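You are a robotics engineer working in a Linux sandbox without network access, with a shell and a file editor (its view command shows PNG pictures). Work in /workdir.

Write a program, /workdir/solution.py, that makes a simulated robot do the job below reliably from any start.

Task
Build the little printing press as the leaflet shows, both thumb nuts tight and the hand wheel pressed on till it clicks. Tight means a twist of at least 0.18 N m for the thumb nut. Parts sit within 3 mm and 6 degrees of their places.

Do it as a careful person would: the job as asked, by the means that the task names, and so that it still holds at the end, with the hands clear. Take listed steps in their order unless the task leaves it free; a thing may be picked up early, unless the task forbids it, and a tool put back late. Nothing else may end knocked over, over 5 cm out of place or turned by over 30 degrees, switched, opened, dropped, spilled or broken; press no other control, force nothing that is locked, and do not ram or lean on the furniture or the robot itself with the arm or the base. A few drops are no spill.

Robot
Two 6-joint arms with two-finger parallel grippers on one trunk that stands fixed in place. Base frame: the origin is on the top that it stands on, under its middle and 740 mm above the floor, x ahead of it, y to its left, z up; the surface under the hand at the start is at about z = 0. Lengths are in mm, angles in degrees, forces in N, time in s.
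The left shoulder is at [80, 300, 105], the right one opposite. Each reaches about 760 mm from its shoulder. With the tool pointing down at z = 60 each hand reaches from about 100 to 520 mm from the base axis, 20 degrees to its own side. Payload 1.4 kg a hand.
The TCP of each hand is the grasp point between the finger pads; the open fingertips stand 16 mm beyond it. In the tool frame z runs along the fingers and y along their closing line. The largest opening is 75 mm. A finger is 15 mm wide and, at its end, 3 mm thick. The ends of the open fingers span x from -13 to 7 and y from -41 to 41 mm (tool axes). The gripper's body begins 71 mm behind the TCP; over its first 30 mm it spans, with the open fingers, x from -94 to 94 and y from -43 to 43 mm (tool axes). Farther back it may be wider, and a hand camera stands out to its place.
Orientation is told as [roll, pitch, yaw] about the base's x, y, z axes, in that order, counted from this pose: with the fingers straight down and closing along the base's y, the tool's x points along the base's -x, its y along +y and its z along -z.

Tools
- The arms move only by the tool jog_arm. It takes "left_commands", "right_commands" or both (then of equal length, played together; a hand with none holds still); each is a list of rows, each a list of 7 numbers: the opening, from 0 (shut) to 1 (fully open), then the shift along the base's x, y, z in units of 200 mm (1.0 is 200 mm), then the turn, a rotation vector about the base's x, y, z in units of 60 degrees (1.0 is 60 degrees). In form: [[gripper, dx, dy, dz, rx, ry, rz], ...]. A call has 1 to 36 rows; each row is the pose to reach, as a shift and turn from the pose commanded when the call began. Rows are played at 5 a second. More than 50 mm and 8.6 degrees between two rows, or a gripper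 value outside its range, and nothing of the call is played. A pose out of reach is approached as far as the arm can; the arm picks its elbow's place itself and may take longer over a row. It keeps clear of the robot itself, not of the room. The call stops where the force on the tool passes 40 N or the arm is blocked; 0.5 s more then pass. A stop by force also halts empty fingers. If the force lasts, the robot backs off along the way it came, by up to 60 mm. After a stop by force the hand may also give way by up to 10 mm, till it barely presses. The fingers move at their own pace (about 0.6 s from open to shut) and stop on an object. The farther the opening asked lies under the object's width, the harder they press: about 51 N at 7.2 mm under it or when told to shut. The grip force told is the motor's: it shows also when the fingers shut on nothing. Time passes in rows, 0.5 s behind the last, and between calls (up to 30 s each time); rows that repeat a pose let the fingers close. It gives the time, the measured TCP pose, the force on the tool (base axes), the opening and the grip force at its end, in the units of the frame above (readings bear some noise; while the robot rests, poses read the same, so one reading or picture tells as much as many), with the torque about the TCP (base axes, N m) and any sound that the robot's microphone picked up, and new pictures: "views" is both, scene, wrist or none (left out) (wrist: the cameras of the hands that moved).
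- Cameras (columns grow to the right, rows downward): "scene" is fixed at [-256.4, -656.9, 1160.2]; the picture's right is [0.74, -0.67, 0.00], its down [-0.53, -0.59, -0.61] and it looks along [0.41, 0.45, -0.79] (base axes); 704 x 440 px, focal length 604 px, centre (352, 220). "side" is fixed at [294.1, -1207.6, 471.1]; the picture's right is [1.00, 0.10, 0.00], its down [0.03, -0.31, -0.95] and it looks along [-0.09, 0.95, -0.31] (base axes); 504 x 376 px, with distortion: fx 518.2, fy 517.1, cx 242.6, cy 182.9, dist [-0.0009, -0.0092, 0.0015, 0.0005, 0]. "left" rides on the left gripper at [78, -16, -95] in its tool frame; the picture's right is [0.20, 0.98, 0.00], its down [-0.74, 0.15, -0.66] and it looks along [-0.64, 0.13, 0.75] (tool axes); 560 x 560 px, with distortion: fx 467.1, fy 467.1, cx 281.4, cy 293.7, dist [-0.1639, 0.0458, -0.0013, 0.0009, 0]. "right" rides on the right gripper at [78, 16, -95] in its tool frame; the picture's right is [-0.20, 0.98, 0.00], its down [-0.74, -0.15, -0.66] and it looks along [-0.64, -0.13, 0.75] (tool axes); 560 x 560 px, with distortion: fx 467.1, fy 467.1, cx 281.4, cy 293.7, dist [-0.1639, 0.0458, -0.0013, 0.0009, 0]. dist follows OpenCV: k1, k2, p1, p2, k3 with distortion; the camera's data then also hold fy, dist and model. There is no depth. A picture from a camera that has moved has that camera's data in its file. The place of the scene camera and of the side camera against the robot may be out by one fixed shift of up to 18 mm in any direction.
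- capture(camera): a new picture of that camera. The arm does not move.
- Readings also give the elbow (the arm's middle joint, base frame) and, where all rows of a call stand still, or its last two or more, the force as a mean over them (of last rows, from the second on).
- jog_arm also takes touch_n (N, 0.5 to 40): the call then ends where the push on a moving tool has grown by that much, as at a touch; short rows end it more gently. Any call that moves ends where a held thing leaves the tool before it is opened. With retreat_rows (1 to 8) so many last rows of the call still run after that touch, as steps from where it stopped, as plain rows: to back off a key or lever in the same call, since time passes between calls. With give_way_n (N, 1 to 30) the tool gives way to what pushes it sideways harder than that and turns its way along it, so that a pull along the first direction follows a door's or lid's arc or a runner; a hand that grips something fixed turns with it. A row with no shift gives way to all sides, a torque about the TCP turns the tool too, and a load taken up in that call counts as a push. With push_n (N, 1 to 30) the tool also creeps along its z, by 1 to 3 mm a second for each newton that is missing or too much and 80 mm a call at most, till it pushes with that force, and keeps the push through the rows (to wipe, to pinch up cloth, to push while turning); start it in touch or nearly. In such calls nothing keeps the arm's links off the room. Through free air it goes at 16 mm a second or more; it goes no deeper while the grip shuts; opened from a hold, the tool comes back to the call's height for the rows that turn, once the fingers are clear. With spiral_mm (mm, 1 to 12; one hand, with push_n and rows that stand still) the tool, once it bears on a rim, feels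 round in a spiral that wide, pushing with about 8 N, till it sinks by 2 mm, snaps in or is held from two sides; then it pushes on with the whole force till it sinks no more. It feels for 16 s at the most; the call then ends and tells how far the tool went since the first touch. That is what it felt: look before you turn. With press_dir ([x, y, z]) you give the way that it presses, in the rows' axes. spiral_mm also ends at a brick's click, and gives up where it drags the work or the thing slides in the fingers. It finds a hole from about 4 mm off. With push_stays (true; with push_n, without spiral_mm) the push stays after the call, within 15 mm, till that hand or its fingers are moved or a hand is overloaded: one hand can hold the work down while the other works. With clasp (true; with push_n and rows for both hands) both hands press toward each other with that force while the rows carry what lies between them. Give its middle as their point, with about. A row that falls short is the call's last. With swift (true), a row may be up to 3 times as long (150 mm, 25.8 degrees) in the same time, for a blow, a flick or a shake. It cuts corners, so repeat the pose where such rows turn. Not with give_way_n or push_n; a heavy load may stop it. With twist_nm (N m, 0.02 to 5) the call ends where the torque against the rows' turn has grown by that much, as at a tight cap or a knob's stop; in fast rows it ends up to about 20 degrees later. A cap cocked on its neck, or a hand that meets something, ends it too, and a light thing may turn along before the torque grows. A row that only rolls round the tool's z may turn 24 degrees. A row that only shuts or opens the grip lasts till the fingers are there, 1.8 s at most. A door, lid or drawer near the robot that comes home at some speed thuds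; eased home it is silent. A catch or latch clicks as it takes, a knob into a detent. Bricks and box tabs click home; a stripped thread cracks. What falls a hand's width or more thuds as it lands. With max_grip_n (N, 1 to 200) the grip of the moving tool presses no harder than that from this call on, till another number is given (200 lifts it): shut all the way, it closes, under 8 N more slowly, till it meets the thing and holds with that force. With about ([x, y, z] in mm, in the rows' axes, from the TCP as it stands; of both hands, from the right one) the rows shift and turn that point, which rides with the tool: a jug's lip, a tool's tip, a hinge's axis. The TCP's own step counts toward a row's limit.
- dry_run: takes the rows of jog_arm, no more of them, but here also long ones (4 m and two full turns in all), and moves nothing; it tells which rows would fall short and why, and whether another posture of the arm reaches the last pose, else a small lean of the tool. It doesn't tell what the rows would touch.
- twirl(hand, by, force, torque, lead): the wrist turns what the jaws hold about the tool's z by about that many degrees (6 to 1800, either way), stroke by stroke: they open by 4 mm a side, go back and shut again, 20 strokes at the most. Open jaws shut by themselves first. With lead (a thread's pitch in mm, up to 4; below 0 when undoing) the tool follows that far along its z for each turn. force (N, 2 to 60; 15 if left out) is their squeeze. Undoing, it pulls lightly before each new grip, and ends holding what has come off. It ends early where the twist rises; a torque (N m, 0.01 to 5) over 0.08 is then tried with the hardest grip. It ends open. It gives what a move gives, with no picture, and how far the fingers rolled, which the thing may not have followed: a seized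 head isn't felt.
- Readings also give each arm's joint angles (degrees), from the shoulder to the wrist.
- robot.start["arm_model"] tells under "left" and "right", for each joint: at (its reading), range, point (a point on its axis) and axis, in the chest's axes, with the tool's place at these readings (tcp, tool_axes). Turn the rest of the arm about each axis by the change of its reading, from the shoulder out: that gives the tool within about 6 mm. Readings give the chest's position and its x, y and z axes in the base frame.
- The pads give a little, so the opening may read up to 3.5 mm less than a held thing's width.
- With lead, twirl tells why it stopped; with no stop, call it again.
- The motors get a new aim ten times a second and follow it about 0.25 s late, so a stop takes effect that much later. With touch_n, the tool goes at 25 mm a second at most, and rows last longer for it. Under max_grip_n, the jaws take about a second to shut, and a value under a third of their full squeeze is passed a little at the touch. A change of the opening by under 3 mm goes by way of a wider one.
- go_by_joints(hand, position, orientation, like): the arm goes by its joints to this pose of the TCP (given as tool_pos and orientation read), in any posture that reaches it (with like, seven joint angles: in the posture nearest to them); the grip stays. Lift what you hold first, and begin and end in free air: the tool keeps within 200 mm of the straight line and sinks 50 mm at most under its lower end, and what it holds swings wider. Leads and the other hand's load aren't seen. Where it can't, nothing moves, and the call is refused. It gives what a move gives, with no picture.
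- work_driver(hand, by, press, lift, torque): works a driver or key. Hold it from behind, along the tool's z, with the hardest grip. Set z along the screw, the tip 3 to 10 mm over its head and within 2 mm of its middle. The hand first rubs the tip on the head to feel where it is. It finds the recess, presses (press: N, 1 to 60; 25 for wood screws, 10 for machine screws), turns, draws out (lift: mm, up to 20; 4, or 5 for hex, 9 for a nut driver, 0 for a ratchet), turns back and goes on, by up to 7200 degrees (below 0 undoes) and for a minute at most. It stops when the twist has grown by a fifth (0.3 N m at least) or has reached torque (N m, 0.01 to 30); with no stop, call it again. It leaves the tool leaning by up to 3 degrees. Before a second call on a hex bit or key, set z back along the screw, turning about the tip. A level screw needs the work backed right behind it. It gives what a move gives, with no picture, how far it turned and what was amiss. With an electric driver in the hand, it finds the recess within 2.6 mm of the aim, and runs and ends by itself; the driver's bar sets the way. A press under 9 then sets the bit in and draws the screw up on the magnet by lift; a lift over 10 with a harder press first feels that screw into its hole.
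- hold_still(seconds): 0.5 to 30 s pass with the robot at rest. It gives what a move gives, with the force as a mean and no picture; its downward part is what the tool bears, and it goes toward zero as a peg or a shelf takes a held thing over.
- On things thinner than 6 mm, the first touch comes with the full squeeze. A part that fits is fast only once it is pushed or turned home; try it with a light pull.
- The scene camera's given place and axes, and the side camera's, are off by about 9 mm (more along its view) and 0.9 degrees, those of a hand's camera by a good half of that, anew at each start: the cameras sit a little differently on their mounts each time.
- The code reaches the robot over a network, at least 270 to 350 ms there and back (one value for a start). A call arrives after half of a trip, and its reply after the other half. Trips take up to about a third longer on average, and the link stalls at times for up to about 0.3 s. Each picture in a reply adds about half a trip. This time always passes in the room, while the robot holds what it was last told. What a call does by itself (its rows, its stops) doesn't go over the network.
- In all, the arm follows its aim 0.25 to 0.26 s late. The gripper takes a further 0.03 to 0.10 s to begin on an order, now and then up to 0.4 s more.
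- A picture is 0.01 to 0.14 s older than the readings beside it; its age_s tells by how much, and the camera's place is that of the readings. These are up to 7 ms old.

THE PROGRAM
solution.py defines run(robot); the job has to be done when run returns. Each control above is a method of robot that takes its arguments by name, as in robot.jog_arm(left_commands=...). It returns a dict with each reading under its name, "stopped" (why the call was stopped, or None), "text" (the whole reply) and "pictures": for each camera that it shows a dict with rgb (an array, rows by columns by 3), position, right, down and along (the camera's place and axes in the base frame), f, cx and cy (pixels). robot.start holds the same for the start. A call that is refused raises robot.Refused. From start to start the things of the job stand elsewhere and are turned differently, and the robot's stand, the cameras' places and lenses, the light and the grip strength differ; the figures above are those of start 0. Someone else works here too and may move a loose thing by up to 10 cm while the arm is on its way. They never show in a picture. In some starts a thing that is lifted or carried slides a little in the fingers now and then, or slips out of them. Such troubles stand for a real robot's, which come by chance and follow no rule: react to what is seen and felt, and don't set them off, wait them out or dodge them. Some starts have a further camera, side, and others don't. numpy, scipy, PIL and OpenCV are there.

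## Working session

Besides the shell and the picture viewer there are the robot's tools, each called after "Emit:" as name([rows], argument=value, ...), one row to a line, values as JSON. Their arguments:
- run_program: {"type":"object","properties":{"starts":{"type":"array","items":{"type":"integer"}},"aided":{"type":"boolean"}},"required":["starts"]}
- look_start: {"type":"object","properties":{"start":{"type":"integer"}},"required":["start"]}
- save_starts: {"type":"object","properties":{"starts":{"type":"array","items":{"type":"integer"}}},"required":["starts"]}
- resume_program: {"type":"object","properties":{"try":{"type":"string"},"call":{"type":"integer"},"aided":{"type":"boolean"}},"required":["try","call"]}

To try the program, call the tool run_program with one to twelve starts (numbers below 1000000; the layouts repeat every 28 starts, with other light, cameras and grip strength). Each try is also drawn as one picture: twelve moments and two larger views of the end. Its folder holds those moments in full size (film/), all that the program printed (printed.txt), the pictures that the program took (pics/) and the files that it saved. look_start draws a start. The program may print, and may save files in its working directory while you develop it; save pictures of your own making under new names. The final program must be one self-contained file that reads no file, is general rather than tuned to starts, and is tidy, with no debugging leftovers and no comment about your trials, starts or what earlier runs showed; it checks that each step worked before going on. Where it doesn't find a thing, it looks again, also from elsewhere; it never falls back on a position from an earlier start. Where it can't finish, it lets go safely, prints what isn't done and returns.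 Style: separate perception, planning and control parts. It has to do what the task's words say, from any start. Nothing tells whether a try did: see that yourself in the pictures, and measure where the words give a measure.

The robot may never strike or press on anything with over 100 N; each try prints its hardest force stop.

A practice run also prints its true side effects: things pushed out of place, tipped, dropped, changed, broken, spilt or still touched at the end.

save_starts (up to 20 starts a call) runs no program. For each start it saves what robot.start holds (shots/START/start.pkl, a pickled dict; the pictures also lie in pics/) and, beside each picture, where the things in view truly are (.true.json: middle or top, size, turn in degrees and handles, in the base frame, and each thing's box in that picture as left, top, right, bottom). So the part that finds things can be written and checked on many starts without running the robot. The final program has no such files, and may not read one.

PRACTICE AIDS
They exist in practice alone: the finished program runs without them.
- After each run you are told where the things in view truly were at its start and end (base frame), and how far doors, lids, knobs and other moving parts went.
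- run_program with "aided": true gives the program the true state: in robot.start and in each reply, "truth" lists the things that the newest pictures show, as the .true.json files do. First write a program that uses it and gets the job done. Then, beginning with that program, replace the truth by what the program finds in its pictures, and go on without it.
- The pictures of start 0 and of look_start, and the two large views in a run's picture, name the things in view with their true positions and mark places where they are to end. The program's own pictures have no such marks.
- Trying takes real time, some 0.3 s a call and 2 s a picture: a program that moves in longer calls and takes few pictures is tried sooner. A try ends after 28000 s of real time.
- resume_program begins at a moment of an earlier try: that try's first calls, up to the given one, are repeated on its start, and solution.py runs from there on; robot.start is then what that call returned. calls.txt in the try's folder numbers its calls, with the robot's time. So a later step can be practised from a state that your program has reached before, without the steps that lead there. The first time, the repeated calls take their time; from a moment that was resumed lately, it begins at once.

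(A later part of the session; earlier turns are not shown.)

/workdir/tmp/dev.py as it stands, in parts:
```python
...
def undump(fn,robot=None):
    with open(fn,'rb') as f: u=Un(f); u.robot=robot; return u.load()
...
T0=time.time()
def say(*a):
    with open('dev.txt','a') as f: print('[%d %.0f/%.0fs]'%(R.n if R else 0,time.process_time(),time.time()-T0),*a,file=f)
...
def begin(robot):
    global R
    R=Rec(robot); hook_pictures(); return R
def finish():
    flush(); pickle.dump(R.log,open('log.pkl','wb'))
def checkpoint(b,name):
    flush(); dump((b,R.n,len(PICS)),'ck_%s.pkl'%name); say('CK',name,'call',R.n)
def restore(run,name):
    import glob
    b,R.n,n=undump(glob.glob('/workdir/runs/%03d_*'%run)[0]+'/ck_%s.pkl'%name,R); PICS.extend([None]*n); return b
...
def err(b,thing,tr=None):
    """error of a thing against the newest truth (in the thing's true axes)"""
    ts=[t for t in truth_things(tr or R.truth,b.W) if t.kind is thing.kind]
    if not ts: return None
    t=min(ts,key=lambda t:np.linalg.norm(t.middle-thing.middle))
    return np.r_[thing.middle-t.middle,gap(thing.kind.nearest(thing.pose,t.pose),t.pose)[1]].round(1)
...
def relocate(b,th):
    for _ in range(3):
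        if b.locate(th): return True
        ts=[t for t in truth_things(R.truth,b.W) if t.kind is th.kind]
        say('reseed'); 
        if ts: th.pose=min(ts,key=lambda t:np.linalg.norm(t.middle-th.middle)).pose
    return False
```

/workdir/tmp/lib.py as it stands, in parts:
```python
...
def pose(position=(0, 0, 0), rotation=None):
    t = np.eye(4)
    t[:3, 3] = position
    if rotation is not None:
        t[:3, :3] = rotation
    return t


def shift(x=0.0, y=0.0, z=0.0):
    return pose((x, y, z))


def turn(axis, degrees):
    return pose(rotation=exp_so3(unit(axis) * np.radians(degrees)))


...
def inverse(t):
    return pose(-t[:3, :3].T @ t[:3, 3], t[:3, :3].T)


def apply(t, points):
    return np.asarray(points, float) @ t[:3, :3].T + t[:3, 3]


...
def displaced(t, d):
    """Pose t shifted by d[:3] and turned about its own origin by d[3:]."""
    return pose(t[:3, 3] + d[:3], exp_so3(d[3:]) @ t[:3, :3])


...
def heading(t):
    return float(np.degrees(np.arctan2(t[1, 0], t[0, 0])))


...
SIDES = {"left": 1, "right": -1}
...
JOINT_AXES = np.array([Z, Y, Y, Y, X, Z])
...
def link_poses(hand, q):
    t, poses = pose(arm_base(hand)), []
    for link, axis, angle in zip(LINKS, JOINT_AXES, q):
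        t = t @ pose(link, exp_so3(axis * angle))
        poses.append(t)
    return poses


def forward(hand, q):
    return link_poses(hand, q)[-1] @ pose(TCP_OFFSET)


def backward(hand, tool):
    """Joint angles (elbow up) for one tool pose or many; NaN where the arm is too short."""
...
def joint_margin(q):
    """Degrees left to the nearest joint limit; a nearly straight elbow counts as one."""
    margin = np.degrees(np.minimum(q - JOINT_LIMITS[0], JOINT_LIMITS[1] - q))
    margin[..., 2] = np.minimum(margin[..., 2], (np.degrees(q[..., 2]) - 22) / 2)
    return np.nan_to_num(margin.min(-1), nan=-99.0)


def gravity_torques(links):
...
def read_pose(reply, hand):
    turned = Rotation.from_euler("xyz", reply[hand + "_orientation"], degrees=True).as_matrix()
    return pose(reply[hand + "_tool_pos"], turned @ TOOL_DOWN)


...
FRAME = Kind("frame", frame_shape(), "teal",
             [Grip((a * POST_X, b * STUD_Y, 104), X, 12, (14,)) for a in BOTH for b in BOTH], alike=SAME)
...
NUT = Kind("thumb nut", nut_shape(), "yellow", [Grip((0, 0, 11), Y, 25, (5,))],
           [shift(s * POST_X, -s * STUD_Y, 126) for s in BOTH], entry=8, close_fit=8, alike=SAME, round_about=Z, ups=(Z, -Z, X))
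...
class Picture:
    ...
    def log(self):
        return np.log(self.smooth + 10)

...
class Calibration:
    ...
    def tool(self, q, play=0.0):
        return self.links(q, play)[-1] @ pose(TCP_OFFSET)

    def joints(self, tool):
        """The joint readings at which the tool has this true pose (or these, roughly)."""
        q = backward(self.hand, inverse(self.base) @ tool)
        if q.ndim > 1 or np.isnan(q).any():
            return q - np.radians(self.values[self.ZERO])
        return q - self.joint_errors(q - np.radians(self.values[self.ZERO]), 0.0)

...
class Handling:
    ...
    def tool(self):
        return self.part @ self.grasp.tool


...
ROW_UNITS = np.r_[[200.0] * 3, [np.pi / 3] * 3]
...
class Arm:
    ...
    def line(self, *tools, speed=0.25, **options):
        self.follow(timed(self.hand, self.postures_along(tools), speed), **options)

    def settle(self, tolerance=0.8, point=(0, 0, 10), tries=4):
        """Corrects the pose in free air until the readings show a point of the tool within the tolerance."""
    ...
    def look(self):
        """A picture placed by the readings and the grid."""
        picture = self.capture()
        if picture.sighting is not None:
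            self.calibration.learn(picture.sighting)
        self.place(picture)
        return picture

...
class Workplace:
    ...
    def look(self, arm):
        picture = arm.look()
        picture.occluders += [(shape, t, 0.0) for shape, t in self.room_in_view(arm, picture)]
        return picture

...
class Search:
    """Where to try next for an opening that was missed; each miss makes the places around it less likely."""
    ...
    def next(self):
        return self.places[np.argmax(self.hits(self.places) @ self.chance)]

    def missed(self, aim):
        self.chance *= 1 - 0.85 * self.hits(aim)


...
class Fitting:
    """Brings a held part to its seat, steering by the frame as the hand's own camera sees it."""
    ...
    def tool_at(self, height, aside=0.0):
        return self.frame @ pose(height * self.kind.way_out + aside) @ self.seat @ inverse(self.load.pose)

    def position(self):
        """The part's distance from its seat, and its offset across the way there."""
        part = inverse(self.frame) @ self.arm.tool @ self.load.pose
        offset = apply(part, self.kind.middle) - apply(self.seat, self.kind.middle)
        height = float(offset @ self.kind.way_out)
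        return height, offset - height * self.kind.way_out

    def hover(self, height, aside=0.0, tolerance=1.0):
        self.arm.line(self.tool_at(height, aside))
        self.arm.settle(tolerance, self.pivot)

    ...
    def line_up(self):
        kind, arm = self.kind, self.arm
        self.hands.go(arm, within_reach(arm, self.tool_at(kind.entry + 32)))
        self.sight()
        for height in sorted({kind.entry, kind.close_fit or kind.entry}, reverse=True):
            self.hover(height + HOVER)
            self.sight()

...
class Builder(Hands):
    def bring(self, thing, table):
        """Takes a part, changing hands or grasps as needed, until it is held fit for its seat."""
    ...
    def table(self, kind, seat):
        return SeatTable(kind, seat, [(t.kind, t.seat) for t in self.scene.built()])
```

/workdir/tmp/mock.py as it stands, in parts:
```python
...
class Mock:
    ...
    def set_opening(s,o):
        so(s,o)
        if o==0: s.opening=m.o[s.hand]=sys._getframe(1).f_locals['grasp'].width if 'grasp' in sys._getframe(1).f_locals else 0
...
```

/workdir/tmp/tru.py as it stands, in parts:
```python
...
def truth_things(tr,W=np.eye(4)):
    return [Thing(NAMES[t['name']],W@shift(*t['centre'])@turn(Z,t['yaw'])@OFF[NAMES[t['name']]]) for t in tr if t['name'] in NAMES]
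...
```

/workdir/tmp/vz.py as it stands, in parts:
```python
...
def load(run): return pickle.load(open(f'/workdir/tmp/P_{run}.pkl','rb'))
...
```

View /workdir/runs/019_start1/film.png

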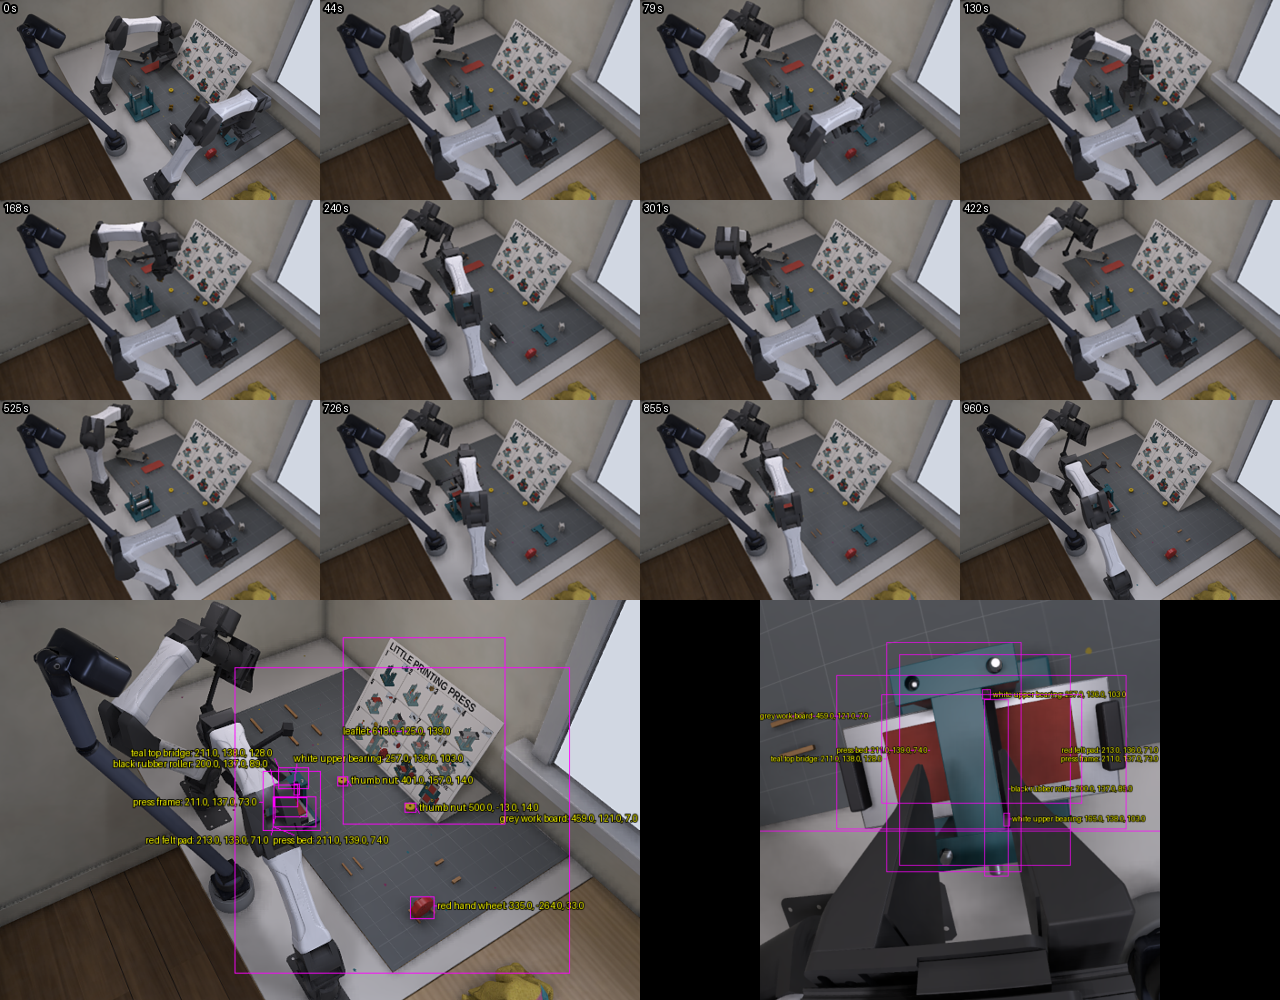

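```bash
cd /workdir && cat > solution.py <<'E'
import sys; sys.path.insert(0,'/workdir/tmp')
from dev import *
def nut_truth(b):
    f=[t for t in truth_things(R.truth) if t.kind is FRAME]
    out=[]
    for t in R.truth:
        if t['name']=='thumb nut' and t['centre'][2]>100: out.append((apply(inverse(f[0].pose),t['centre']).round(1).tolist() if f else t['centre'],t['yaw'],t['tilt']))
    return out,[(t['centre'],t['yaw']) for t in R.truth if t['name']=='press frame']
def run(robot):
    R=begin(robot); globals()['R']=R
    try:
        b=restore(19,'bridge0')
        th=[t for t in b.scene.things if t.kind is NUT and t.seat is None][0]
        ok=relocate(b,th); say(th.kind.name,ok,err(b,th))
        tb=b.table(NUT,NUT.seats[1]); h=b.bring(th,tb); f=Fitting(b,h); f.line_up(); arm=f.arm
        b.fit=f; b.th=th; checkpoint(b,'nut_hover')
        for aside in ([0,0,0],[2.5,0,0],[0,0,0]):
            aside=np.array(aside,float)
            f.hover(11,aside,0.6); say('hover',f.position())
            for d in (4,8):
                arm.line(f.tool_at(8-d,aside),speed=0.1); say('press',d,f.position(),arm.force,R.last.get('text','')[-200:] if 'sound' in R.last.get('text','') else '')
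            b.look(arm); say(nut_truth(b))
        checkpoint(b,'nut_on')
    except Exception: say(traceback.format_exc())
    finish()
E
python3 tmp/mock.py 19 bridge0 1500
```

```text
.  22. 101.  45.   2.   2.] g[-4.  0. 21.]', 'l tcp[189. 149. 153.] lean15 w25 q[-50. -24. 116.  75.   1.  -6.] g[-4.  0. 21.]']
[423 6/4s]   pregrasp 0.8 100 [0. 0. 0. 0. 0. 0.]
[426 6/4s]   closed 25 25 [-0.28  0.28 -0.24  0.03  0.09 -0.1 ]
[428 6/4s]   in hand 0.8 100 [-0. -0. -0. -0. -0. -0.] 25
[428 6/4s]   plan ['l tcp[189. 149. 153.] lean15 w25 q[-50. -24. 116.  75.   1.  -6.] g[-4.  0. 21.]']
[430 7/5s]   in hand 0.8 100 [-0. -0. -0.  0.  0.  0.] 25
[430 7/5s]   frame 0.8 100 [0. 0. 0. 0. 0. 0.]
[432 7/5s]   in hand 0.8 100 [-0.  0.  0. -0. -0. -0.] 25
[432 7/5s]   frame 0.8 100 [0. 0. 0. 0. 0. 0.]
[432 7/6s] CK nut_hover call 432
[434 7/6s] hover (10.69342994594254, array([ 0.07, -0.23,  0.  ]))
[435 7/6s] press 4 (3.70215835887808, array([ 0.06, -0.23,  0.  ])) [0 0 0] 
[436 7/6s] press 8 (-0.2972667938738027, array([ 0.06, -0.23,  0.  ])) [0 0 0] 
[437 7/6s] ([], [([211.0, 137.0, 73.0], 179.0)])
[438 7/6s] hover (10.814374653667585, array([ 2.49, -0.13,  0.  ]))
[439 7/6s] press 4 (3.703287802043832, array([ 2.56, -0.23,  0.  ])) [0 0 0] 
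[440 7/6s] press 8 (-0.29612203665547554, array([ 2.56, -0.23,  0.  ])) [0 0 0] 
[441 7/6s] ([], [([211.0, 137.0, 73.0], 179.0)])
[442 7/6s] hover (10.894386462111214, array([0.26, 0.07, 0.  ]))
[443 7/6s] press 4 (3.6968556382123268, array([ 0.29, -0.03,  0.  ])) [0 0 0] 
[444 7/6s] press 8 (-0.30223381921223336, array([ 0.28, -0.05,  0.  ])) [0 0 0] 
[445 7/6s] ([], [([211.0, 137.0, 73.0], 179.0)])
[445 8/6s] CK nut_on call 445
```

Emit:
resume_program(try="019_start1", call=413, aided=true)

```text
start 1: the program ran to its end; ended at 1036 s after 46 calls; force stops 0; side effects: rp nut0 is still touched; picture: runs/020_start1/film.png
truly, at the start (base frame, mm): press frame middle [211.0, 137.0, 73.0], turned 179.0 degrees; brass lower bearing middle [334.0, 54.0, 18.0], turned 138.0 degrees; white upper bearing middle [224.0, -132.0, 26.0], turned -158.0 degrees; brass lower bearing middle [483.0, 34.0, 18.0], turned -68.0 degrees; white upper bearing middle [550.0, -228.0, 26.0], turned 146.0 degrees; steel roller middle [266.0, 316.0, 22.0], turned -179.0 degrees; black rubber roller middle [277.0, -94.0, 22.0], turned -179.0 degrees; press bed middle [355.0, 529.0, 23.0], turned -143.0 degrees; red felt pad middle [413.0, 374.0, 16.0], turned -89.0 degrees; teal top bridge middle [458.0, -215.0, 18.0], turned -89.0 degrees; thumb nut middle [401.0, 157.0, 14.0], turned -176.0 degrees; thumb nut middle [500.0, -13.0, 14.0], turned 94.0 degrees; red hand wheel middle [335.0, -264.0, 33.0], turned 1.0 degrees; grey work board middle [459.0, 121.0, 7.0], turned -89.0 degrees; yellow t-shirt middle [351.0, -539.0, 33.0]; leaflet middle [618.0, 125.0, 139.0], turned -89.0 degrees
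truly, at the end (base frame, mm): press frame middle [211.0, 137.0, 73.0], turned 179.0 degrees; brass lower bearing middle [257.0, 136.0, 42.0], turned -1.0 degrees; white upper bearing middle [257.0, 136.0, 103.0], turned 179.0 degrees; brass lower bearing middle [165.0, 138.0, 41.0], turned -1.0 degrees; white upper bearing middle [164.0, 138.0, 103.0], turned 179.0 degrees; steel roller middle [211.0, 137.0, 47.0], turned -91.0 degrees; black rubber roller middle [200.0, 137.0, 89.0], turned 89.0 degrees; press bed middle [212.0, 139.0, 74.0], turned 179.0 degrees; red felt pad middle [211.0, 137.0, 71.0], turned 179.0 degrees; teal top bridge middle [211.0, 137.0, 128.0], turned 179.0 degrees; thumb nut middle [165.0, 159.0, 146.0], turned -166.0 degrees; thumb nut middle [500.0, -13.0, 14.0], turned 94.0 degrees; red hand wheel middle [335.0, -264.0, 33.0], turned 1.0 degrees; yellow t-shirt middle [351.0, -539.0, 33.0]; grey work board middle [459.0, 121.0, 7.0], turned -89.0 degrees
```

```bash
cd /workdir && cat runs/020_start1/dev.txt | cut -c1-260; python3 - <<'E'
import pickle
L=pickle.load(open('/workdir/runs/020_start1/log.pkl','rb'))
print([x for x in L if x[1]=='jog_arm'][-1][3]['text'][:1500])
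print([k for k in [x for x in L if x[1]=='jog_arm'][-1][3]])
E
```

```text
[420 5/754s] thumb nut True [ 0.9  1.5 -0.1  1.4]
[420 5/754s]   plan ['l tcp[426. 142.  27.] lean14 w25 q[-22.  22. 100.  48.   8.  31.] g[-4.  0. 21.]', 'l tcp[189. 149. 153.] lean15 w25 q[-50. -24. 116.  75.   1.  -6.] g[-4.  0. 21.]']
[423 6/760s]   pregrasp 0.79 130 [-0.11 -0.05  0.25 -0.65 -0.21  0.14]
[431 6/767s]   closed 24.4 25 [-0.71 -0.39 -1.08 -0.18  0.4   0.34]
[433 6/770s]   in hand 0.72 94 [-2.64 -0.07  0.06  0.48 -2.28 -0.12] 24.4
[433 6/770s]   plan ['l tcp[188. 150. 153.] lean13 w25 q[-50. -23. 115.  77.   0.  -6.] g[-6. -0. 21.]']
[435 7/776s]   in hand 0.71 91 [-0.05 -0.06  0.06  0.11 -0.2  -0.03] 24.4
[435 7/777s]   frame 0.81 240 [ 0.04  0.2  -0.29 -0.03 -0.07 -0.02]
[441 8/784s]   in hand 0.73 91 [-0.09  0.03  0.18  0.1   0.   -0.03] 24.4
[441 8/784s]   frame 0.82 256 [-0.11  0.16 -0.17  0.03  0.01  0.  ]
[441 8/784s] CK nut_hover call 441
[442 8/786s] hover (10.780220693786845, array([-0.36, -0.35,  0.  ]))
[443 8/788s] press 4 (7.040553001435228, array([-2.15,  2.27,  0.  ])) [ 0.9 -1.7  3.3] 
[444 8/791s] press 8 (6.9702962822298105, array([-2.12,  2.35,  0.  ])) [-0.4  0.4  5.7] 
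[445 8/793s] ([([45.3, -19.2, 142.0], -166.0, 0)], [([211.0, 137.0, 73.0], 179.0)])
[448 8/797s] hover (11.232269699512557, array([2.71, 0.41, 0.  ]))
[449 8/799s] press 4 (7.598420179682762, array([2.04, 0.86, 0.  ])) [ 1.3 -1.7  3.8] 
[450 8/802s] press 8 (7.229780124789244, array([2.07, 0.97, 0.  ])) [ 0.2 -0.8  6.7] 
[451 9/804s] ([([49.4, -21.1, 142.0], -166.0, 1)], [([211.0, 137.0, 73.0], 179.0)])
[456 9/810s] hover (10.94950544453647, array([-1.01, -0.11,  0.  ]))
[457 9/812s] press 4 (5.3434786372386895, array([-0.41,  0.57,  0.  ])) [ 0.2 -0.3  1.5] 
[458 9/814s] press 8 (5.1979290531623406, array([-0.55,  0.62,  0.  ])) [ 0.3 -0.8  3.8] 
[459 9/816s] ([([46.4, -21.2, 140.0], -166.0, 0)], [([211.0, 137.0, 73.0], 179.0)])
[459 9/816s] CK nut_on call 459
t: 1035.3
left_tool_pos: [163.7, 169.3, 157.8]
left_orientation: [-1.5, -9.7, -44.2]
left_contact_force: [0.3, -0.8, 3.8]
left_moment: [0.12, 0.06, 0.0]
left_opening: 24.4
left_grasp_force: 53.7
left_joint angles: [49.7, -21.8, 0.0, 113.7, 78.3, 89.4, 5.4]
left_elbow: [8.8, 361.9, 350.4]
right_tool_pos: [246.3, -368.5, 248.8]
right_orientation: [-0.1, -39.8, -19.9]
right_contact_force: [1.2, 0.2, -0.6]
right_moment: [0.0, 0.03, 0.03]
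right_opening: 31.5
right_grasp_force: 0.1
right_joint angles: [-20.3, -34.9, 0.0, 104.9, 70.3, 89.8, -0.3]
right_elbow: [-62.8, -251.6, 321.5]
left joints allow a turn about the tool's z of: [140.0, -120.0]
chest position: [-0.2, -0.0, 105.0]
chest axes: [[1.0, 0.0, 0.0], [0.0, 1.0, 0.0], [0.0, 0.0, 1.0]]
['stopped', 'text', 't', 'left_tool_pos', 'left_orientation', 'left_contact_force', 'left_moment', 'left_opening', 'left_grasp_force', 'left_joint angles', 'left_elbow', 'right_tool_pos', 'right_orientation', 'right_contact_force', 'right_moment', 'right_opening', 'right_grasp_force', 'right_joint angles', 'right_elbow', "left joints allow a turn about the tool's z of", 'chest position', 'chest axes', 'truth']
```

```bash
cd /workdir
cat > solution.py <<'E'
import sys; sys.path.insert(0,'/workdir/tmp')
from dev import *
def nut_truth(b):
    f=[t for t in truth_things(R.truth) if t.kind is FRAME]
    out=[]
    for t in R.truth:
        if t['name']=='thumb nut' and t['centre'][2]>100: out.append((apply(inverse(f[0].pose),t['centre']).round(1).tolist() if f else t['centre'],t['yaw'],t['tilt']))
    return out,[(t['centre'],t['yaw']) for t in R.truth if t['name']=='press frame']
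def sounds(): return {k:v for k,v in R.last.items() if 'sound' in k or 'hear' in k or 'microph' in k}
def run(robot):
    R=begin(robot); globals()['R']=R
    try:
        b=restore(19,'bridge0')
        th=[t for t in b.scene.things if t.kind is NUT and t.seat is None][0]
        ok=relocate(b,th); say(th.kind.name,ok,err(b,th))
        tb=b.table(NUT,NUT.seats[1]); h=b.bring(th,tb); f=Fitting(b,h); f.line_up(); arm=f.arm
        def tap(aside):
            f.hover(10.5,aside,0.6); arm.line(f.tool_at(3,aside),speed=0.08); p=f.position(); say('tap',aside,p,arm.force); return p
        top=tap(np.array([3.,0,0]))[0]; s=Search(Z)
        for _ in range(12):
            a=s.next(); hgt,off=tap(a)
            if hgt<top-1.1 or 'mock' in os.getcwd(): break
            s.missed(off)
        b.look(arm); say(nut_truth(b))
        axis=pose(apply(arm.tool@f.load.pose,NUT.middle)); T0=arm.tool
        def at(phi,dz=0): return shift(z=dz)@axis@turn(Z,phi)@inverse(axis)@T0
        def state():
            n=arm.tool@inverse(T0); return 'phi %.1f'%heading(n),(apply(n,axis[:3,3])-axis[:3,3]).round(1),arm.force,R.last.get(arm.hand+'_moment'),arm.opening,sounds()
        ok=[p for p in range(-120,121,5) if joint_margin(arm.calibration.joints(at(p)))>3]; say(ok)
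        hi,lo=min(max(ok),60),max(min(ok),-60); dz=0; phi=0
        for k in range(22):
            stopped=None
            try: arm.line(*[at(p,dz-4) for p in np.arange(phi-5,lo-1,-5)],speed=0.6,twist_nm=0.2)
            except Setback as e: stopped=str(e)
            say(k,'turned',*state(),stopped)
            n=arm.tool@inverse(T0); dz=(apply(n,axis[:3,3])-axis[:3,3])[2]; phi=heading(n)
            if stopped:
                b.look(arm); say(nut_truth(b))
                if dz<-4: break
            arm.line(at(phi,dz)); arm.set_opening(35); b.look(arm); say('  ',nut_truth(b))
            arm.line(*[at(p,dz) for p in np.arange(phi+5,hi+1,5)],at(hi,dz),speed=0.9); arm.settle(1.0); phi=hi
            arm.set_opening(0); say('  closed',*state())
        for d in (3,6,9,12,16,20,25,30,40):
            arm.line(at(phi-d,dz),speed=0.1); say('extra',d,*state())
            b.look(arm); say('  ',nut_truth(b))
    except Exception: say(traceback.format_exc())
    finish()
E
python3 tmp/mock.py 19 bridge0 600
```

```text
0.1 -94.9] [0 0 0] [0, 0, 0] 0 {}
[580 12/10s]    ([], [([211.0, 137.0, 73.0], 179.0)])
[581 12/10s] extra 20 phi 39.9 [ -0.1   0.1 -94.9] [0 0 0] [0, 0, 0] 0 {}
[582 12/10s]    ([], [([211.0, 137.0, 73.0], 179.0)])
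[583 12/10s] extra 25 phi 34.9 [ -0.2   0.  -94.9] [0 0 0] [0, 0, 0] 0 {}
[584 12/10s]    ([], [([211.0, 137.0, 73.0], 179.0)])
[585 12/10s] extra 30 phi 29.9 [ -0.2   0.  -94.9] [0 0 0] [0, 0, 0] 0 {}
[586 12/10s]    ([], [([211.0, 137.0, 73.0], 179.0)])
[587 12/10s] extra 40 phi 19.9 [ -0.2   0.  -94.9] [0 0 0] [0, 0, 0] 0 {}
[588 12/10s]    ([], [([211.0, 137.0, 73.0], 179.0)])
```

Emit:
resume_program(try="019_start1", call=413, aided=true)

```text
start 1: the program ran to its end; ended at 1483 s after 208 calls; force stops 0; side effects: rp bridge is still touched; rp nut0 is still touched; picture: runs/021_start1/film.png
truly, at the start (base frame, mm): press frame middle [211.0, 137.0, 73.0], turned 179.0 degrees; brass lower bearing middle [334.0, 54.0, 18.0], turned 138.0 degrees; white upper bearing middle [224.0, -132.0, 26.0], turned -158.0 degrees; brass lower bearing middle [483.0, 34.0, 18.0], turned -68.0 degrees; white upper bearing middle [550.0, -228.0, 26.0], turned 146.0 degrees; steel roller middle [266.0, 316.0, 22.0], turned -179.0 degrees; black rubber roller middle [277.0, -94.0, 22.0], turned -179.0 degrees; press bed middle [355.0, 529.0, 23.0], turned -143.0 degrees; red felt pad middle [413.0, 374.0, 16.0], turned -89.0 degrees; teal top bridge middle [458.0, -215.0, 18.0], turned -89.0 degrees; thumb nut middle [401.0, 157.0, 14.0], turned -176.0 degrees; thumb nut middle [500.0, -13.0, 14.0], turned 94.0 degrees; red hand wheel middle [335.0, -264.0, 33.0], turned 1.0 degrees; grey work board middle [459.0, 121.0, 7.0], turned -89.0 degrees; yellow t-shirt middle [351.0, -539.0, 33.0]; leaflet middle [618.0, 125.0, 139.0], turned -89.0 degrees
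truly, at the end (base frame, mm): press frame middle [211.0, 137.0, 73.0], turned 179.0 degrees; brass lower bearing middle [257.0, 136.0, 42.0], turned -1.0 degrees; white upper bearing middle [257.0, 136.0, 103.0], turned 179.0 degrees; brass lower bearing middle [165.0, 138.0, 41.0], turned -1.0 degrees; white upper bearing middle [165.0, 138.0, 103.0], turned 179.0 degrees; steel roller middle [211.0, 137.0, 47.0], turned -91.0 degrees; black rubber roller middle [200.0, 137.0, 89.0], turned 89.0 degrees; press bed middle [212.0, 139.0, 74.0], turned 179.0 degrees; red felt pad middle [212.0, 137.0, 71.0], turned 179.0 degrees; teal top bridge middle [210.0, 138.0, 128.0], turned 178.0 degrees; thumb nut middle [165.0, 159.0, 140.0], turned 139.0 degrees; thumb nut middle [500.0, -13.0, 14.0], turned 94.0 degrees; red hand wheel middle [335.0, -264.0, 33.0], turned 1.0 degrees; yellow t-shirt middle [351.0, -539.0, 33.0]; grey work board middle [460.0, 121.0, 7.0], turned -89.0 degrees; leaflet middle [618.0, 125.0, 139.0], turned -89.0 degrees
```

```bash
cd /workdir && tail -n +12 runs/021_start1/dev.txt | cut -c1-200 | sed 's/array//g'
```

```text
[447 7/67s] tap [-0. -0.  0.] (7.32171895246023, ([ 0.44, -0.42,  0.  ])) [ 1.1 -0.1  3.3]
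[452 7/76s] tap [-0.3   0.15  0.  ] (5.301547023035937, ([-0.72,  0.22,  0.  ])) [ 1.7 -1.5  3.4]
[453 8/77s] ([([46.4, -21.2, 140.0], -166.0, 0)], [([211.0, 137.0, 73.0], 179.0)])
[453 8/77s] [-70, -65, -60, -55, -50, -45, -40, -35, -30, -25, -20, -15, -10, -5, 0, 5, 10, 15, 20, 25, 30, 35, 40, 45, 50, 55]
[454 8/87s] 0 turned phi -59.3 [-0.7 -0.6 -0.2] [0.4 0.7 2.7] [0.03, 0.31, 0.03] 24.4 {} None
[457 8/92s]    ([([46.4, -21.2, 140.0], 136.0, 0)], [([211.0, 137.0, 73.0], 179.0)])
[459 8/96s]   closed phi 54.8 [-0.4  0.3 -0.1] [-0.3  0.3  0.3] [0.0, -0.02, -0.02] 24.6 {}
[460 8/109s] 1 turned phi -59.2 [-0.5  0.1 -0.8] [ 1.9 -0.1  4.6] [-0.05, 0.21, 0.04] 24.5 {} None
[463 8/114s]    ([([46.4, -21.2, 139.0], 24.0, 0)], [([211.0, 137.0, 73.0], 179.0)])
[469 8/122s]   closed phi 55.1 [ 0.1  0.4 -0.3] [ 1.1 -0.4  1.9] [-0.05, 0.0, 0.01] 24.1 {}
[470 9/134s] 2 turned phi -59.1 [-0.5 -0.5 -1.2] [-0.6  2.1  2.6] [-0.04, 0.29, 0.06] 24.1 {} None
[473 9/139s]    ([([46.4, -21.2, 139.0], -90.0, 0)], [([211.0, 137.0, 73.0], 179.0)])
[477 9/146s]   closed phi 54.9 [-0.3  0.4 -1.3] [-0.3 -0.1 -0.4] [-0.4, 0.11, 0.02] 24.3 {}
[478 9/159s] 3 turned phi -59.3 [-0.3  0.2 -2.2] [ 0.7 -1.4  3. ] [0.24, 0.39, 0.04] 24.1 {} None
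[481 9/166s]    ([([46.4, -21.2, 139.0], 155.0, 0)], [([211.0, 137.0, 73.0], 179.0)])
[483 9/171s]   closed phi 54.8 [-0.1  0.3 -1.8] [-2.4  0.9  0.8] [-0.25, -0.04, 0.03] 23.7 {}
[484 9/192s] 4 turned phi -59.2 [-0.4 -0.3 -2.6] [-2.3  0.9  1.5] [0.1, 0.33, 0.1] 23.3 {} None
[487 9/199s]    ([([46.4, -21.2, 139.0], 40.0, 0)], [([211.0, 137.0, 73.0], 179.0)])
[489 10/205s]   closed phi 55.1 [-0.8  0.5 -3.4] [-0.6  1.6 -0.7] [-0.55, -0.35, -0.02] 23.9 {}
[490 10/222s] 5 turned phi -59.5 [ 0.1  1.  -4. ] [-1.4 -0.9  2.7] [0.14, -0.27, 0.07] 23.6 {} None
[493 10/230s]    ([([46.4, -21.2, 138.0], -72.0, 0)], [([211.0, 137.0, 73.0], 179.0)])
[495 10/236s]   closed phi 54.9 [-0.8  0.3 -3.5] [-1.2  0.6  0.1] [0.19, 0.02, -0.03] 24.1 {}
[496 10/250s] 6 turned phi -59.4 [ 0.1  0.3 -4.1] [-1.2 -0.4  2. ] [-0.13, -0.29, 0.01] 24.0 {} None
[499 10/257s]    ([([46.4, -21.2, 138.0], 176.0, 0)], [([211.0, 137.0, 73.0], 179.0)])
[501 10/263s]   closed phi 54.8 [-0.5  0.2 -3.5] [-1.4  0.2  0.9] [-0.02, -0.01, 0.0] 24.6 {}
[502 11/278s] 7 turned phi -59.3 [-0.3  0.2 -4.1] [-2.2  1.8  1.5] [-0.15, -0.27, 0.05] 24.6 {} None
[505 11/284s]    ([([46.4, -21.2, 138.0], 63.0, 0)], [([211.0, 137.0, 73.0], 179.0)])
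[510 11/292s]   closed phi 55.1 [-0.1  0.3 -4.2] [ 0.1 -0.7  2.1] [-0.01, -0.05, 0.04] 24.3 {}
[511 11/306s] 8 turned phi -59.2 [-0.2  0.  -4.9] [ 0.8 -1.3  5.1] [0.1, 0.36, 0.04] 24.3 {} None
[514 11/313s]    ([([46.4, -21.2, 137.0], -53.0, 0)], [([211.0, 137.0, 73.0], 179.0)])
[518 12/320s]   closed phi 55.0 [ 0.5  0.6 -5. ] [-0.1  1.   0.7] [-0.01, 0.09, 0.0] 24.4 {}
[519 12/337s] 9 turned phi -59.0 [-0.7 -0.6 -5.7] [-1.1 -1.5  2.2] [0.22, 0.42, 0.09] 24.4 {} None
[522 12/343s]    ([([46.4, -21.2, 137.0], -168.0, 0)], [([211.0, 137.0, 73.0], 179.0)])
[524 12/350s]   closed phi 54.9 [ 0.1  0.7 -5.4] [-0.5  0.6  0.2] [0.22, -0.08, -0.01] 23.4 {}
[525 12/363s] 10 turned phi -59.3 [-0.5 -0.3 -6.3] [-0.8  1.6  1.8] [-0.09, 0.43, 0.08] 23.4 {} None
[528 13/369s]    ([([46.4, -21.2, 137.0], 76.0, 0)], [([211.0, 137.0, 73.0], 179.0)])
[530 13/374s]   closed phi 54.9 [-0.7  0.5 -6.4] [-2.1  1.5 -0.2] [-0.55, -0.34, -0.05] 23.7 {}
[531 13/388s] 11 turned phi -59.2 [-0.1  0.6 -7. ] [-0.4 -0.1  2.8] [0.06, 0.0, 0.01] 23.4 {} None
[534 13/395s]    ([([46.4, -21.2, 136.0], -36.0, 0)], [([211.0, 137.0, 73.0], 179.0)])
[538 13/401s]   closed phi 55.2 [-0.1  0.7 -6.7] [-0.8  0.4  0.4] [0.02, -0.04, -0.04] 24.0 {}
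[539 13/416s] 12 turned phi -59.4 [-0.1  0.  -7.5] [-2.7  1.1 -0.5] [-0.05, -0.17, 0.02] 23.8 {} None
[542 13/423s]    ([([46.4, -21.2, 136.0], -149.0, 0)], [([211.0, 137.0, 73.0], 179.0)])
[546 13/430s]   closed phi 55.1 [ 0.1  0.8 -7.5] [-0.6  0.  -0.5] [-0.14, -0.08, 0.01] 24.4 {}
[547 14/444s] 13 turned phi -58.7 [-0.6 -0.1 -8.2] [-0.4 -1.1  1.3] [0.15, 0.38, 0.06] 24.3 {} None
[550 14/450s]    ([([46.4, -21.2, 136.0], 98.0, 0)], [([211.0, 137.0, 73.0], 179.0)])
[552 14/457s]   closed phi 55.0 [-0.4  0.3 -8.3] [-0.2  2.5 -0.4] [-0.62, -0.03, -0.02] 24.5 {}
[553 14/473s] 14 turned phi -59.0 [-0.2  0.  -9. ] [-1.7 -0.6  2.7] [0.01, 0.04, 0.04] 24.5 {} None
[556 14/481s]    ([([46.4, -21.2, 135.0], -16.0, 0)], [([211.0, 137.0, 73.0], 179.0)])
[561 14/497s]   closed phi 55.0 [ 1.2  0.8 -8.8] [-1.4 -1.7  0.9] [0.1, 0.08, 0.04] 24.0 {}
[562 15/515s] 15 turned phi -59.2 [ 0.5 -0.7 -9.3] [-2.7 -1.2  4.9] [-0.04, -0.21, 0.03] 23.9 {} None
[565 15/522s]    ([([46.4, -21.2, 135.0], -132.0, 0)], [([211.0, 137.0, 73.0], 179.0)])
[571 15/538s]   closed phi 55.2 [ 6.4  0.9 -8.7] [-1.2  1.2  2.8] [-0.25, -0.22, 0.01] 23.4 {}
[572 15/559s] 16 turned phi -58.6 [-0.9 -7.1 -9.2] [-5.5 -0.2  2.6] [0.07, -0.02, 0.13] 23.3 {} None
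[575 15/568s]    ([([46.4, -21.2, 135.0], 112.0, 0)], [([211.0, 137.0, 73.0], 179.0)])
[581 15/593s]   closed phi 55.6 [ 3.8  1.2 -8.5] [1.6 0.4 1.8] [0.09, -0.01, 0.03] 23.7 {}
[582 16/619s] 17 turned phi -59.3 [-0.3 -3.7 -9.4] [-1.3 -1.2  3.5] [0.2, 0.26, 0.03] 23.5 {} None
[585 16/627s]    ([([46.4, -21.2, 134.0], 3.0, 0)], [([211.0, 137.0, 73.0], 179.0)])
[591 16/650s]   closed phi 55.3 [10.   1.1 -8.5] [-0.3  0.7  3.2] [-0.04, -0.04, -0.07] 23.5 {}
[592 16/682s] 18 turned phi -58.8 [ -1.6 -10.5  -9.1] [-5.9 -2.1  4.7] [-0.06, -0.1, 0.03] 23.3 {} None
[595 17/692s]    ([([46.4, -21.2, 134.0], -108.0, 0)], [([211.0, 137.0, 73.0], 179.0)])
[601 17/717s]   closed phi 55.4 [ 0.8  0.5 -8.9] [ 1.6 -0.6  3.2] [0.29, 0.06, 0.04] 23.4 {}
[602 17/740s] 19 turned phi -31.0 [ 0.1 -1.6 -9.1] [ 0.4 -1.1 -0.3] [-0.05, -0.01, 0.04] 23.4 {} the left arm stopped: stopped in row 25 (left hand): the torque grew by the amount asked; the commanded
[603 17/742s] ([([46.4, -21.2, 134.0], 174.0, 0)], [([211.0, 137.0, 73.0], 179.0)])
[604 17/748s] extra 3 phi -31.8 [-0.1 -1.7 -9. ] [ 1.7  0.8 -0.5] [-0.1, 0.16, 0.24] 23.4 {}
[605 18/750s]    ([([46.4, -21.2, 134.0], 174.0, 0)], [([211.0, 137.0, 73.0], 179.0)])
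[606 18/756s] extra 6 phi -34.6 [ 0.1 -1.6 -9. ] [0.4 0.4 1. ] [-0.26, 0.12, 0.27] 23.4 {}
[607 18/758s]    ([([46.4, -21.2, 134.0], 172.0, 0)], [([211.0, 137.0, 73.0], 179.0)])
[608 18/765s] extra 9 phi -37.2 [-0.1 -1.7 -9.1] [0.8 0.1 0. ] [-0.18, 0.21, 0.28] 23.4 {}
[609 18/767s]    ([([46.4, -21.2, 134.0], 169.0, 0)], [([211.0, 137.0, 73.0], 179.0)])
[610 18/775s] extra 12 phi -40.3 [-0.1 -1.6 -9.2] [-1.1 -0.7 -0.5] [-0.09, 0.03, 0.27] 23.4 {}
[611 18/778s]    ([([46.4, -21.2, 134.0], 166.0, 0)], [([211.0, 137.0, 73.0], 179.0)])
[612 18/787s] extra 16 phi -44.2 [-0.4 -1.7 -9.2] [-0.8 -0.4  0.6] [-0.27, 0.09, 0.32] 23.4 {}
[613 18/789s]    ([([46.4, -21.2, 134.0], 163.0, 0)], [([211.0, 137.0, 73.0], 179.0)])
[614 18/797s] extra 20 phi -47.9 [-0.4 -1.6 -8.9] [-2.6 -1.   0.8] [-0.26, 0.05, 0.43] 23.4 {}
[615 19/799s]    ([([46.4, -21.2, 134.0], 159.0, 0)], [([211.0, 137.0, 73.0], 179.0)])
[616 19/807s] extra 25 phi -52.5 [-0.8 -1.6 -8.9] [-0.6 -1.2  0.1] [-0.1, 0.31, 0.47] 23.4 {}
[617 19/809s]    ([([46.4, -21.2, 134.0], 155.0, 0)], [([211.0, 137.0, 73.0], 179.0)])
[618 19/816s] extra 30 phi -57.3 [-1.  -1.6 -9. ] [-2.7  1.5  0.2] [-0.25, -0.35, 0.52] 23.5 {}
[619 19/818s]    ([([46.4, -21.2, 134.0], 150.0, 0)], [([211.0, 137.0, 73.0], 179.0)])
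[620 19/834s] extra 40 phi -69.2 [-0.8 -1.3 -9.2] [-0.9  0.4 -0.7] [0.12, 0.19, 0.21] 23.5 {}
[621 19/837s]    ([([46.4, -21.2, 134.0], 139.0, 0)], [([211.0, 137.0, 73.0], 179.0)])
```

```bash
cd /workdir && python3 - <<'E'
import pickle
L=pickle.load(open('/workdir/runs/021_start1/log.pkl','rb'))
keys=set()
for n,name,k,r in L:
    for a in r:
        if a not in keys: keys.add(a); print(n,a, str(r[a])[:200] if n>420 else '')
print([x for x in L if x[0]==602][0][3]['text'][:600])
print([x for x in L if x[0]==620][0][3]['text'][-700:])
E
cat runs/021_start1/printed.txt | tail -5; ps aux --sort=-%cpu | head -5
```

```text
414 stopped 
414 text 
414 t 
414 left_tool_pos 
414 left_orientation 
414 left_contact_force 
414 left_mean force 
414 left_moment 
414 left_opening 
414 left_grasp_force 
414 left_joint angles 
414 left_elbow 
414 right_tool_pos 
414 right_orientation 
414 right_contact_force 
414 right_mean force 
414 right_moment 
414 right_opening 
414 right_grasp_force 
414 right_joint angles 
414 right_elbow 
414 left joints allow a turn about the tool's z of 
414 chest position 
414 chest axes 
414 truth 
415 right joints allow a turn about the tool's z of 
418 taken 
602 stopped in row 25 (left hand) the torque grew by the amount asked; the commanded pose is now the measured one
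t: 1448.9
left_tool_pos: [165.7, 169.2, 148.8]
left_orientation: [-2.6, -12.5, -74.8]
left_contact_force: [0.4, -1.1, -0.3]
left_moment: [-0.05, -0.01, 0.04]
left_opening: 23.4
left_grasp_force: 53.7
left_joint angles: [49.7, -23.1, 0.0, 116.5, 76.4, 82.3, -24.7]
left_elbow: [6.8, 363.3, 351.0]
right_tool_pos: [246.6, -368.7, 249.5]
right_orientation: [0.1, -39.9, -19.9]
right_contact_force: [-0.4, 0.4, -0.8]
right_moment: [0.0, 0.01, 0.0]
right_opening: 31.5
right_grasp_force: 0.2
right_joint angles: [-20.5, -34.8, 0.0, 104.7, 70.2, 89.5, -0.5]
right_elbow: [-64.8, -254.3, 321.6]
left joints 
_orientation: [-2.7, -13.8, -112.8]
left_contact_force: [-0.9, 0.4, -0.7]
left_moment: [0.12, 0.19, 0.21]
left_opening: 23.5
left_grasp_force: 53.5
left_joint angles: [50.0, -21.4, 0.0, 115.2, 82.2, 76.6, -62.6]
left_elbow: [11.3, 358.4, 351.2]
right_tool_pos: [246.6, -368.7, 249.5]
right_orientation: [0.1, -39.9, -19.9]
right_contact_force: [0.7, -0.7, -0.1]
right_moment: [0.01, 0.0, 0.01]
right_opening: 31.5
right_grasp_force: 0.0
right_joint angles: [-20.5, -34.8, 0.0, 104.7, 70.2, 89.5, -0.5]
right_elbow: [-64.8, -254.3, 321.6]
left joints allow a turn about the tool's z of: [50.0, -200.0]
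chest position: [-0.2, -0.0, 105.0]
chest axes: [[1.0, 0.0, 0.0], [0.0, 1.0, 0.0], [0.0, 0.0, 1.0]]
USER       PID %CPU %MEM    VSZ   RSS TTY      STAT START   TIME COMMAND
agent     3834 50.0  0.1   7112  4204 ?        R    18:41   0:00 ps aux --sort=-%cpu
root         1  0.4  0.3  67556 13220 ?        S<Ll 16:18   0:35 /process_api --firecracker-init --addr 0.0.0.0:2024 --max-ws-buffer-size 32768 --block-local-connections --log-vsock-port 5002 --control-vsock-port 5001 --listen-vsock-port 2024 --tcp-readiness-only --auth-required
root      3647  0.2  0.0      0     0 ?        I    18:23   0:03 [kdamond.0]
```

```bash
cd /workdir
cat > tmp/k1.py <<'E'
from dev import *
import glob
def rows(run,ck):
    d=glob.glob('/workdir/runs/%03d_*'%run)[0]; L=pickle.load(open(d+'/log.pkl','rb'))
    b,n,_=undump(ck); cmd={a.hand:forward(a.hand,a.sent) for a in b.arms}; out=[]
    for i,name,k,r in L:
        if i<=n or name!='jog_arm': continue
        for h in SIDES:
            if h+'_commands' in k:
                cmd[h]=displaced(cmd[h],np.array(k[h+'_commands'][-1][1:])*ROW_UNITS); t=read_pose(r,h)
                if r['stopped']: cmd[h]=t; continue
                q=backward(h,t); s=backward(h,cmd[h]); links=link_poses(h,q)
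                J=np.array([np.r_[np.cross(l[:3,:3]@a,t[:3,3]-l[:3,3])/1000,l[:3,:3]@a] for l,a in zip(links,JOINT_AXES)])
                out.append(np.r_[s-q,J@np.r_[r[h+'_contact_force'],r[h+'_moment']],gravity_torques(links),h=='left'])
    return np.array(out)
D=np.vstack([rows(21,'/workdir/runs/019_start1/ck_bridge0.pkl'),rows(19,'/workdir/runs/019_start1/ck_survey.pkl')])
for left in (1,0):
  E=D[D[:,-1]==left]
  for j in range(6):
    A=np.c_[E[:,j],np.ones(len(E)),E[:,12+j]]; c=np.linalg.lstsq(A,-E[:,6+j],rcond=None)[0]
    print(left,j,c,'res',np.std(A@c+E[:,6+j]).round(3),'lag mean/sd deg',np.degrees(E[:,j].mean()).round(2),np.degrees(E[:,j].std()).round(2))
E
cd tmp && python3 k1.py
```

```text
1 0 [12.87  0.02  0.  ] res 0.23 lag mean/sd deg 0.03 0.17
1 1 [34.2   0.09 -0.02] res 0.329 lag mean/sd deg 0.02 0.37
1 2 [58.35  0.08 -0.01] res 0.633 lag mean/sd deg -0.02 0.35
1 3 [ 9.49 -0.01 -0.02] res 0.433 lag mean/sd deg -0.15 0.67
1 4 [ 9.53 -0.01  0.09] res 0.141 lag mean/sd deg -0.22 0.66
1 5 [ 7.39 -0.   -0.18] res 0.082 lag mean/sd deg 0.12 0.55
0 0 [13.73 -0.01  0.  ] res 0.376 lag mean/sd deg -0.0 0.15
0 1 [15.93  0.18 -0.03] res 0.698 lag mean/sd deg -0.07 0.41
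0 2 [53.83  0.12 -0.03] res 1.162 lag mean/sd deg -0.08 0.41
0 3 [ 1.24  0.01 -0.08] res 0.939 lag mean/sd deg -0.17 0.41
0 4 [4.67 0.01 0.  ] res 0.121 lag mean/sd deg 0.05 0.3
0 5 [0.26 0.   1.27] res 0.137 lag mean/sd deg -0.0 0.21
```

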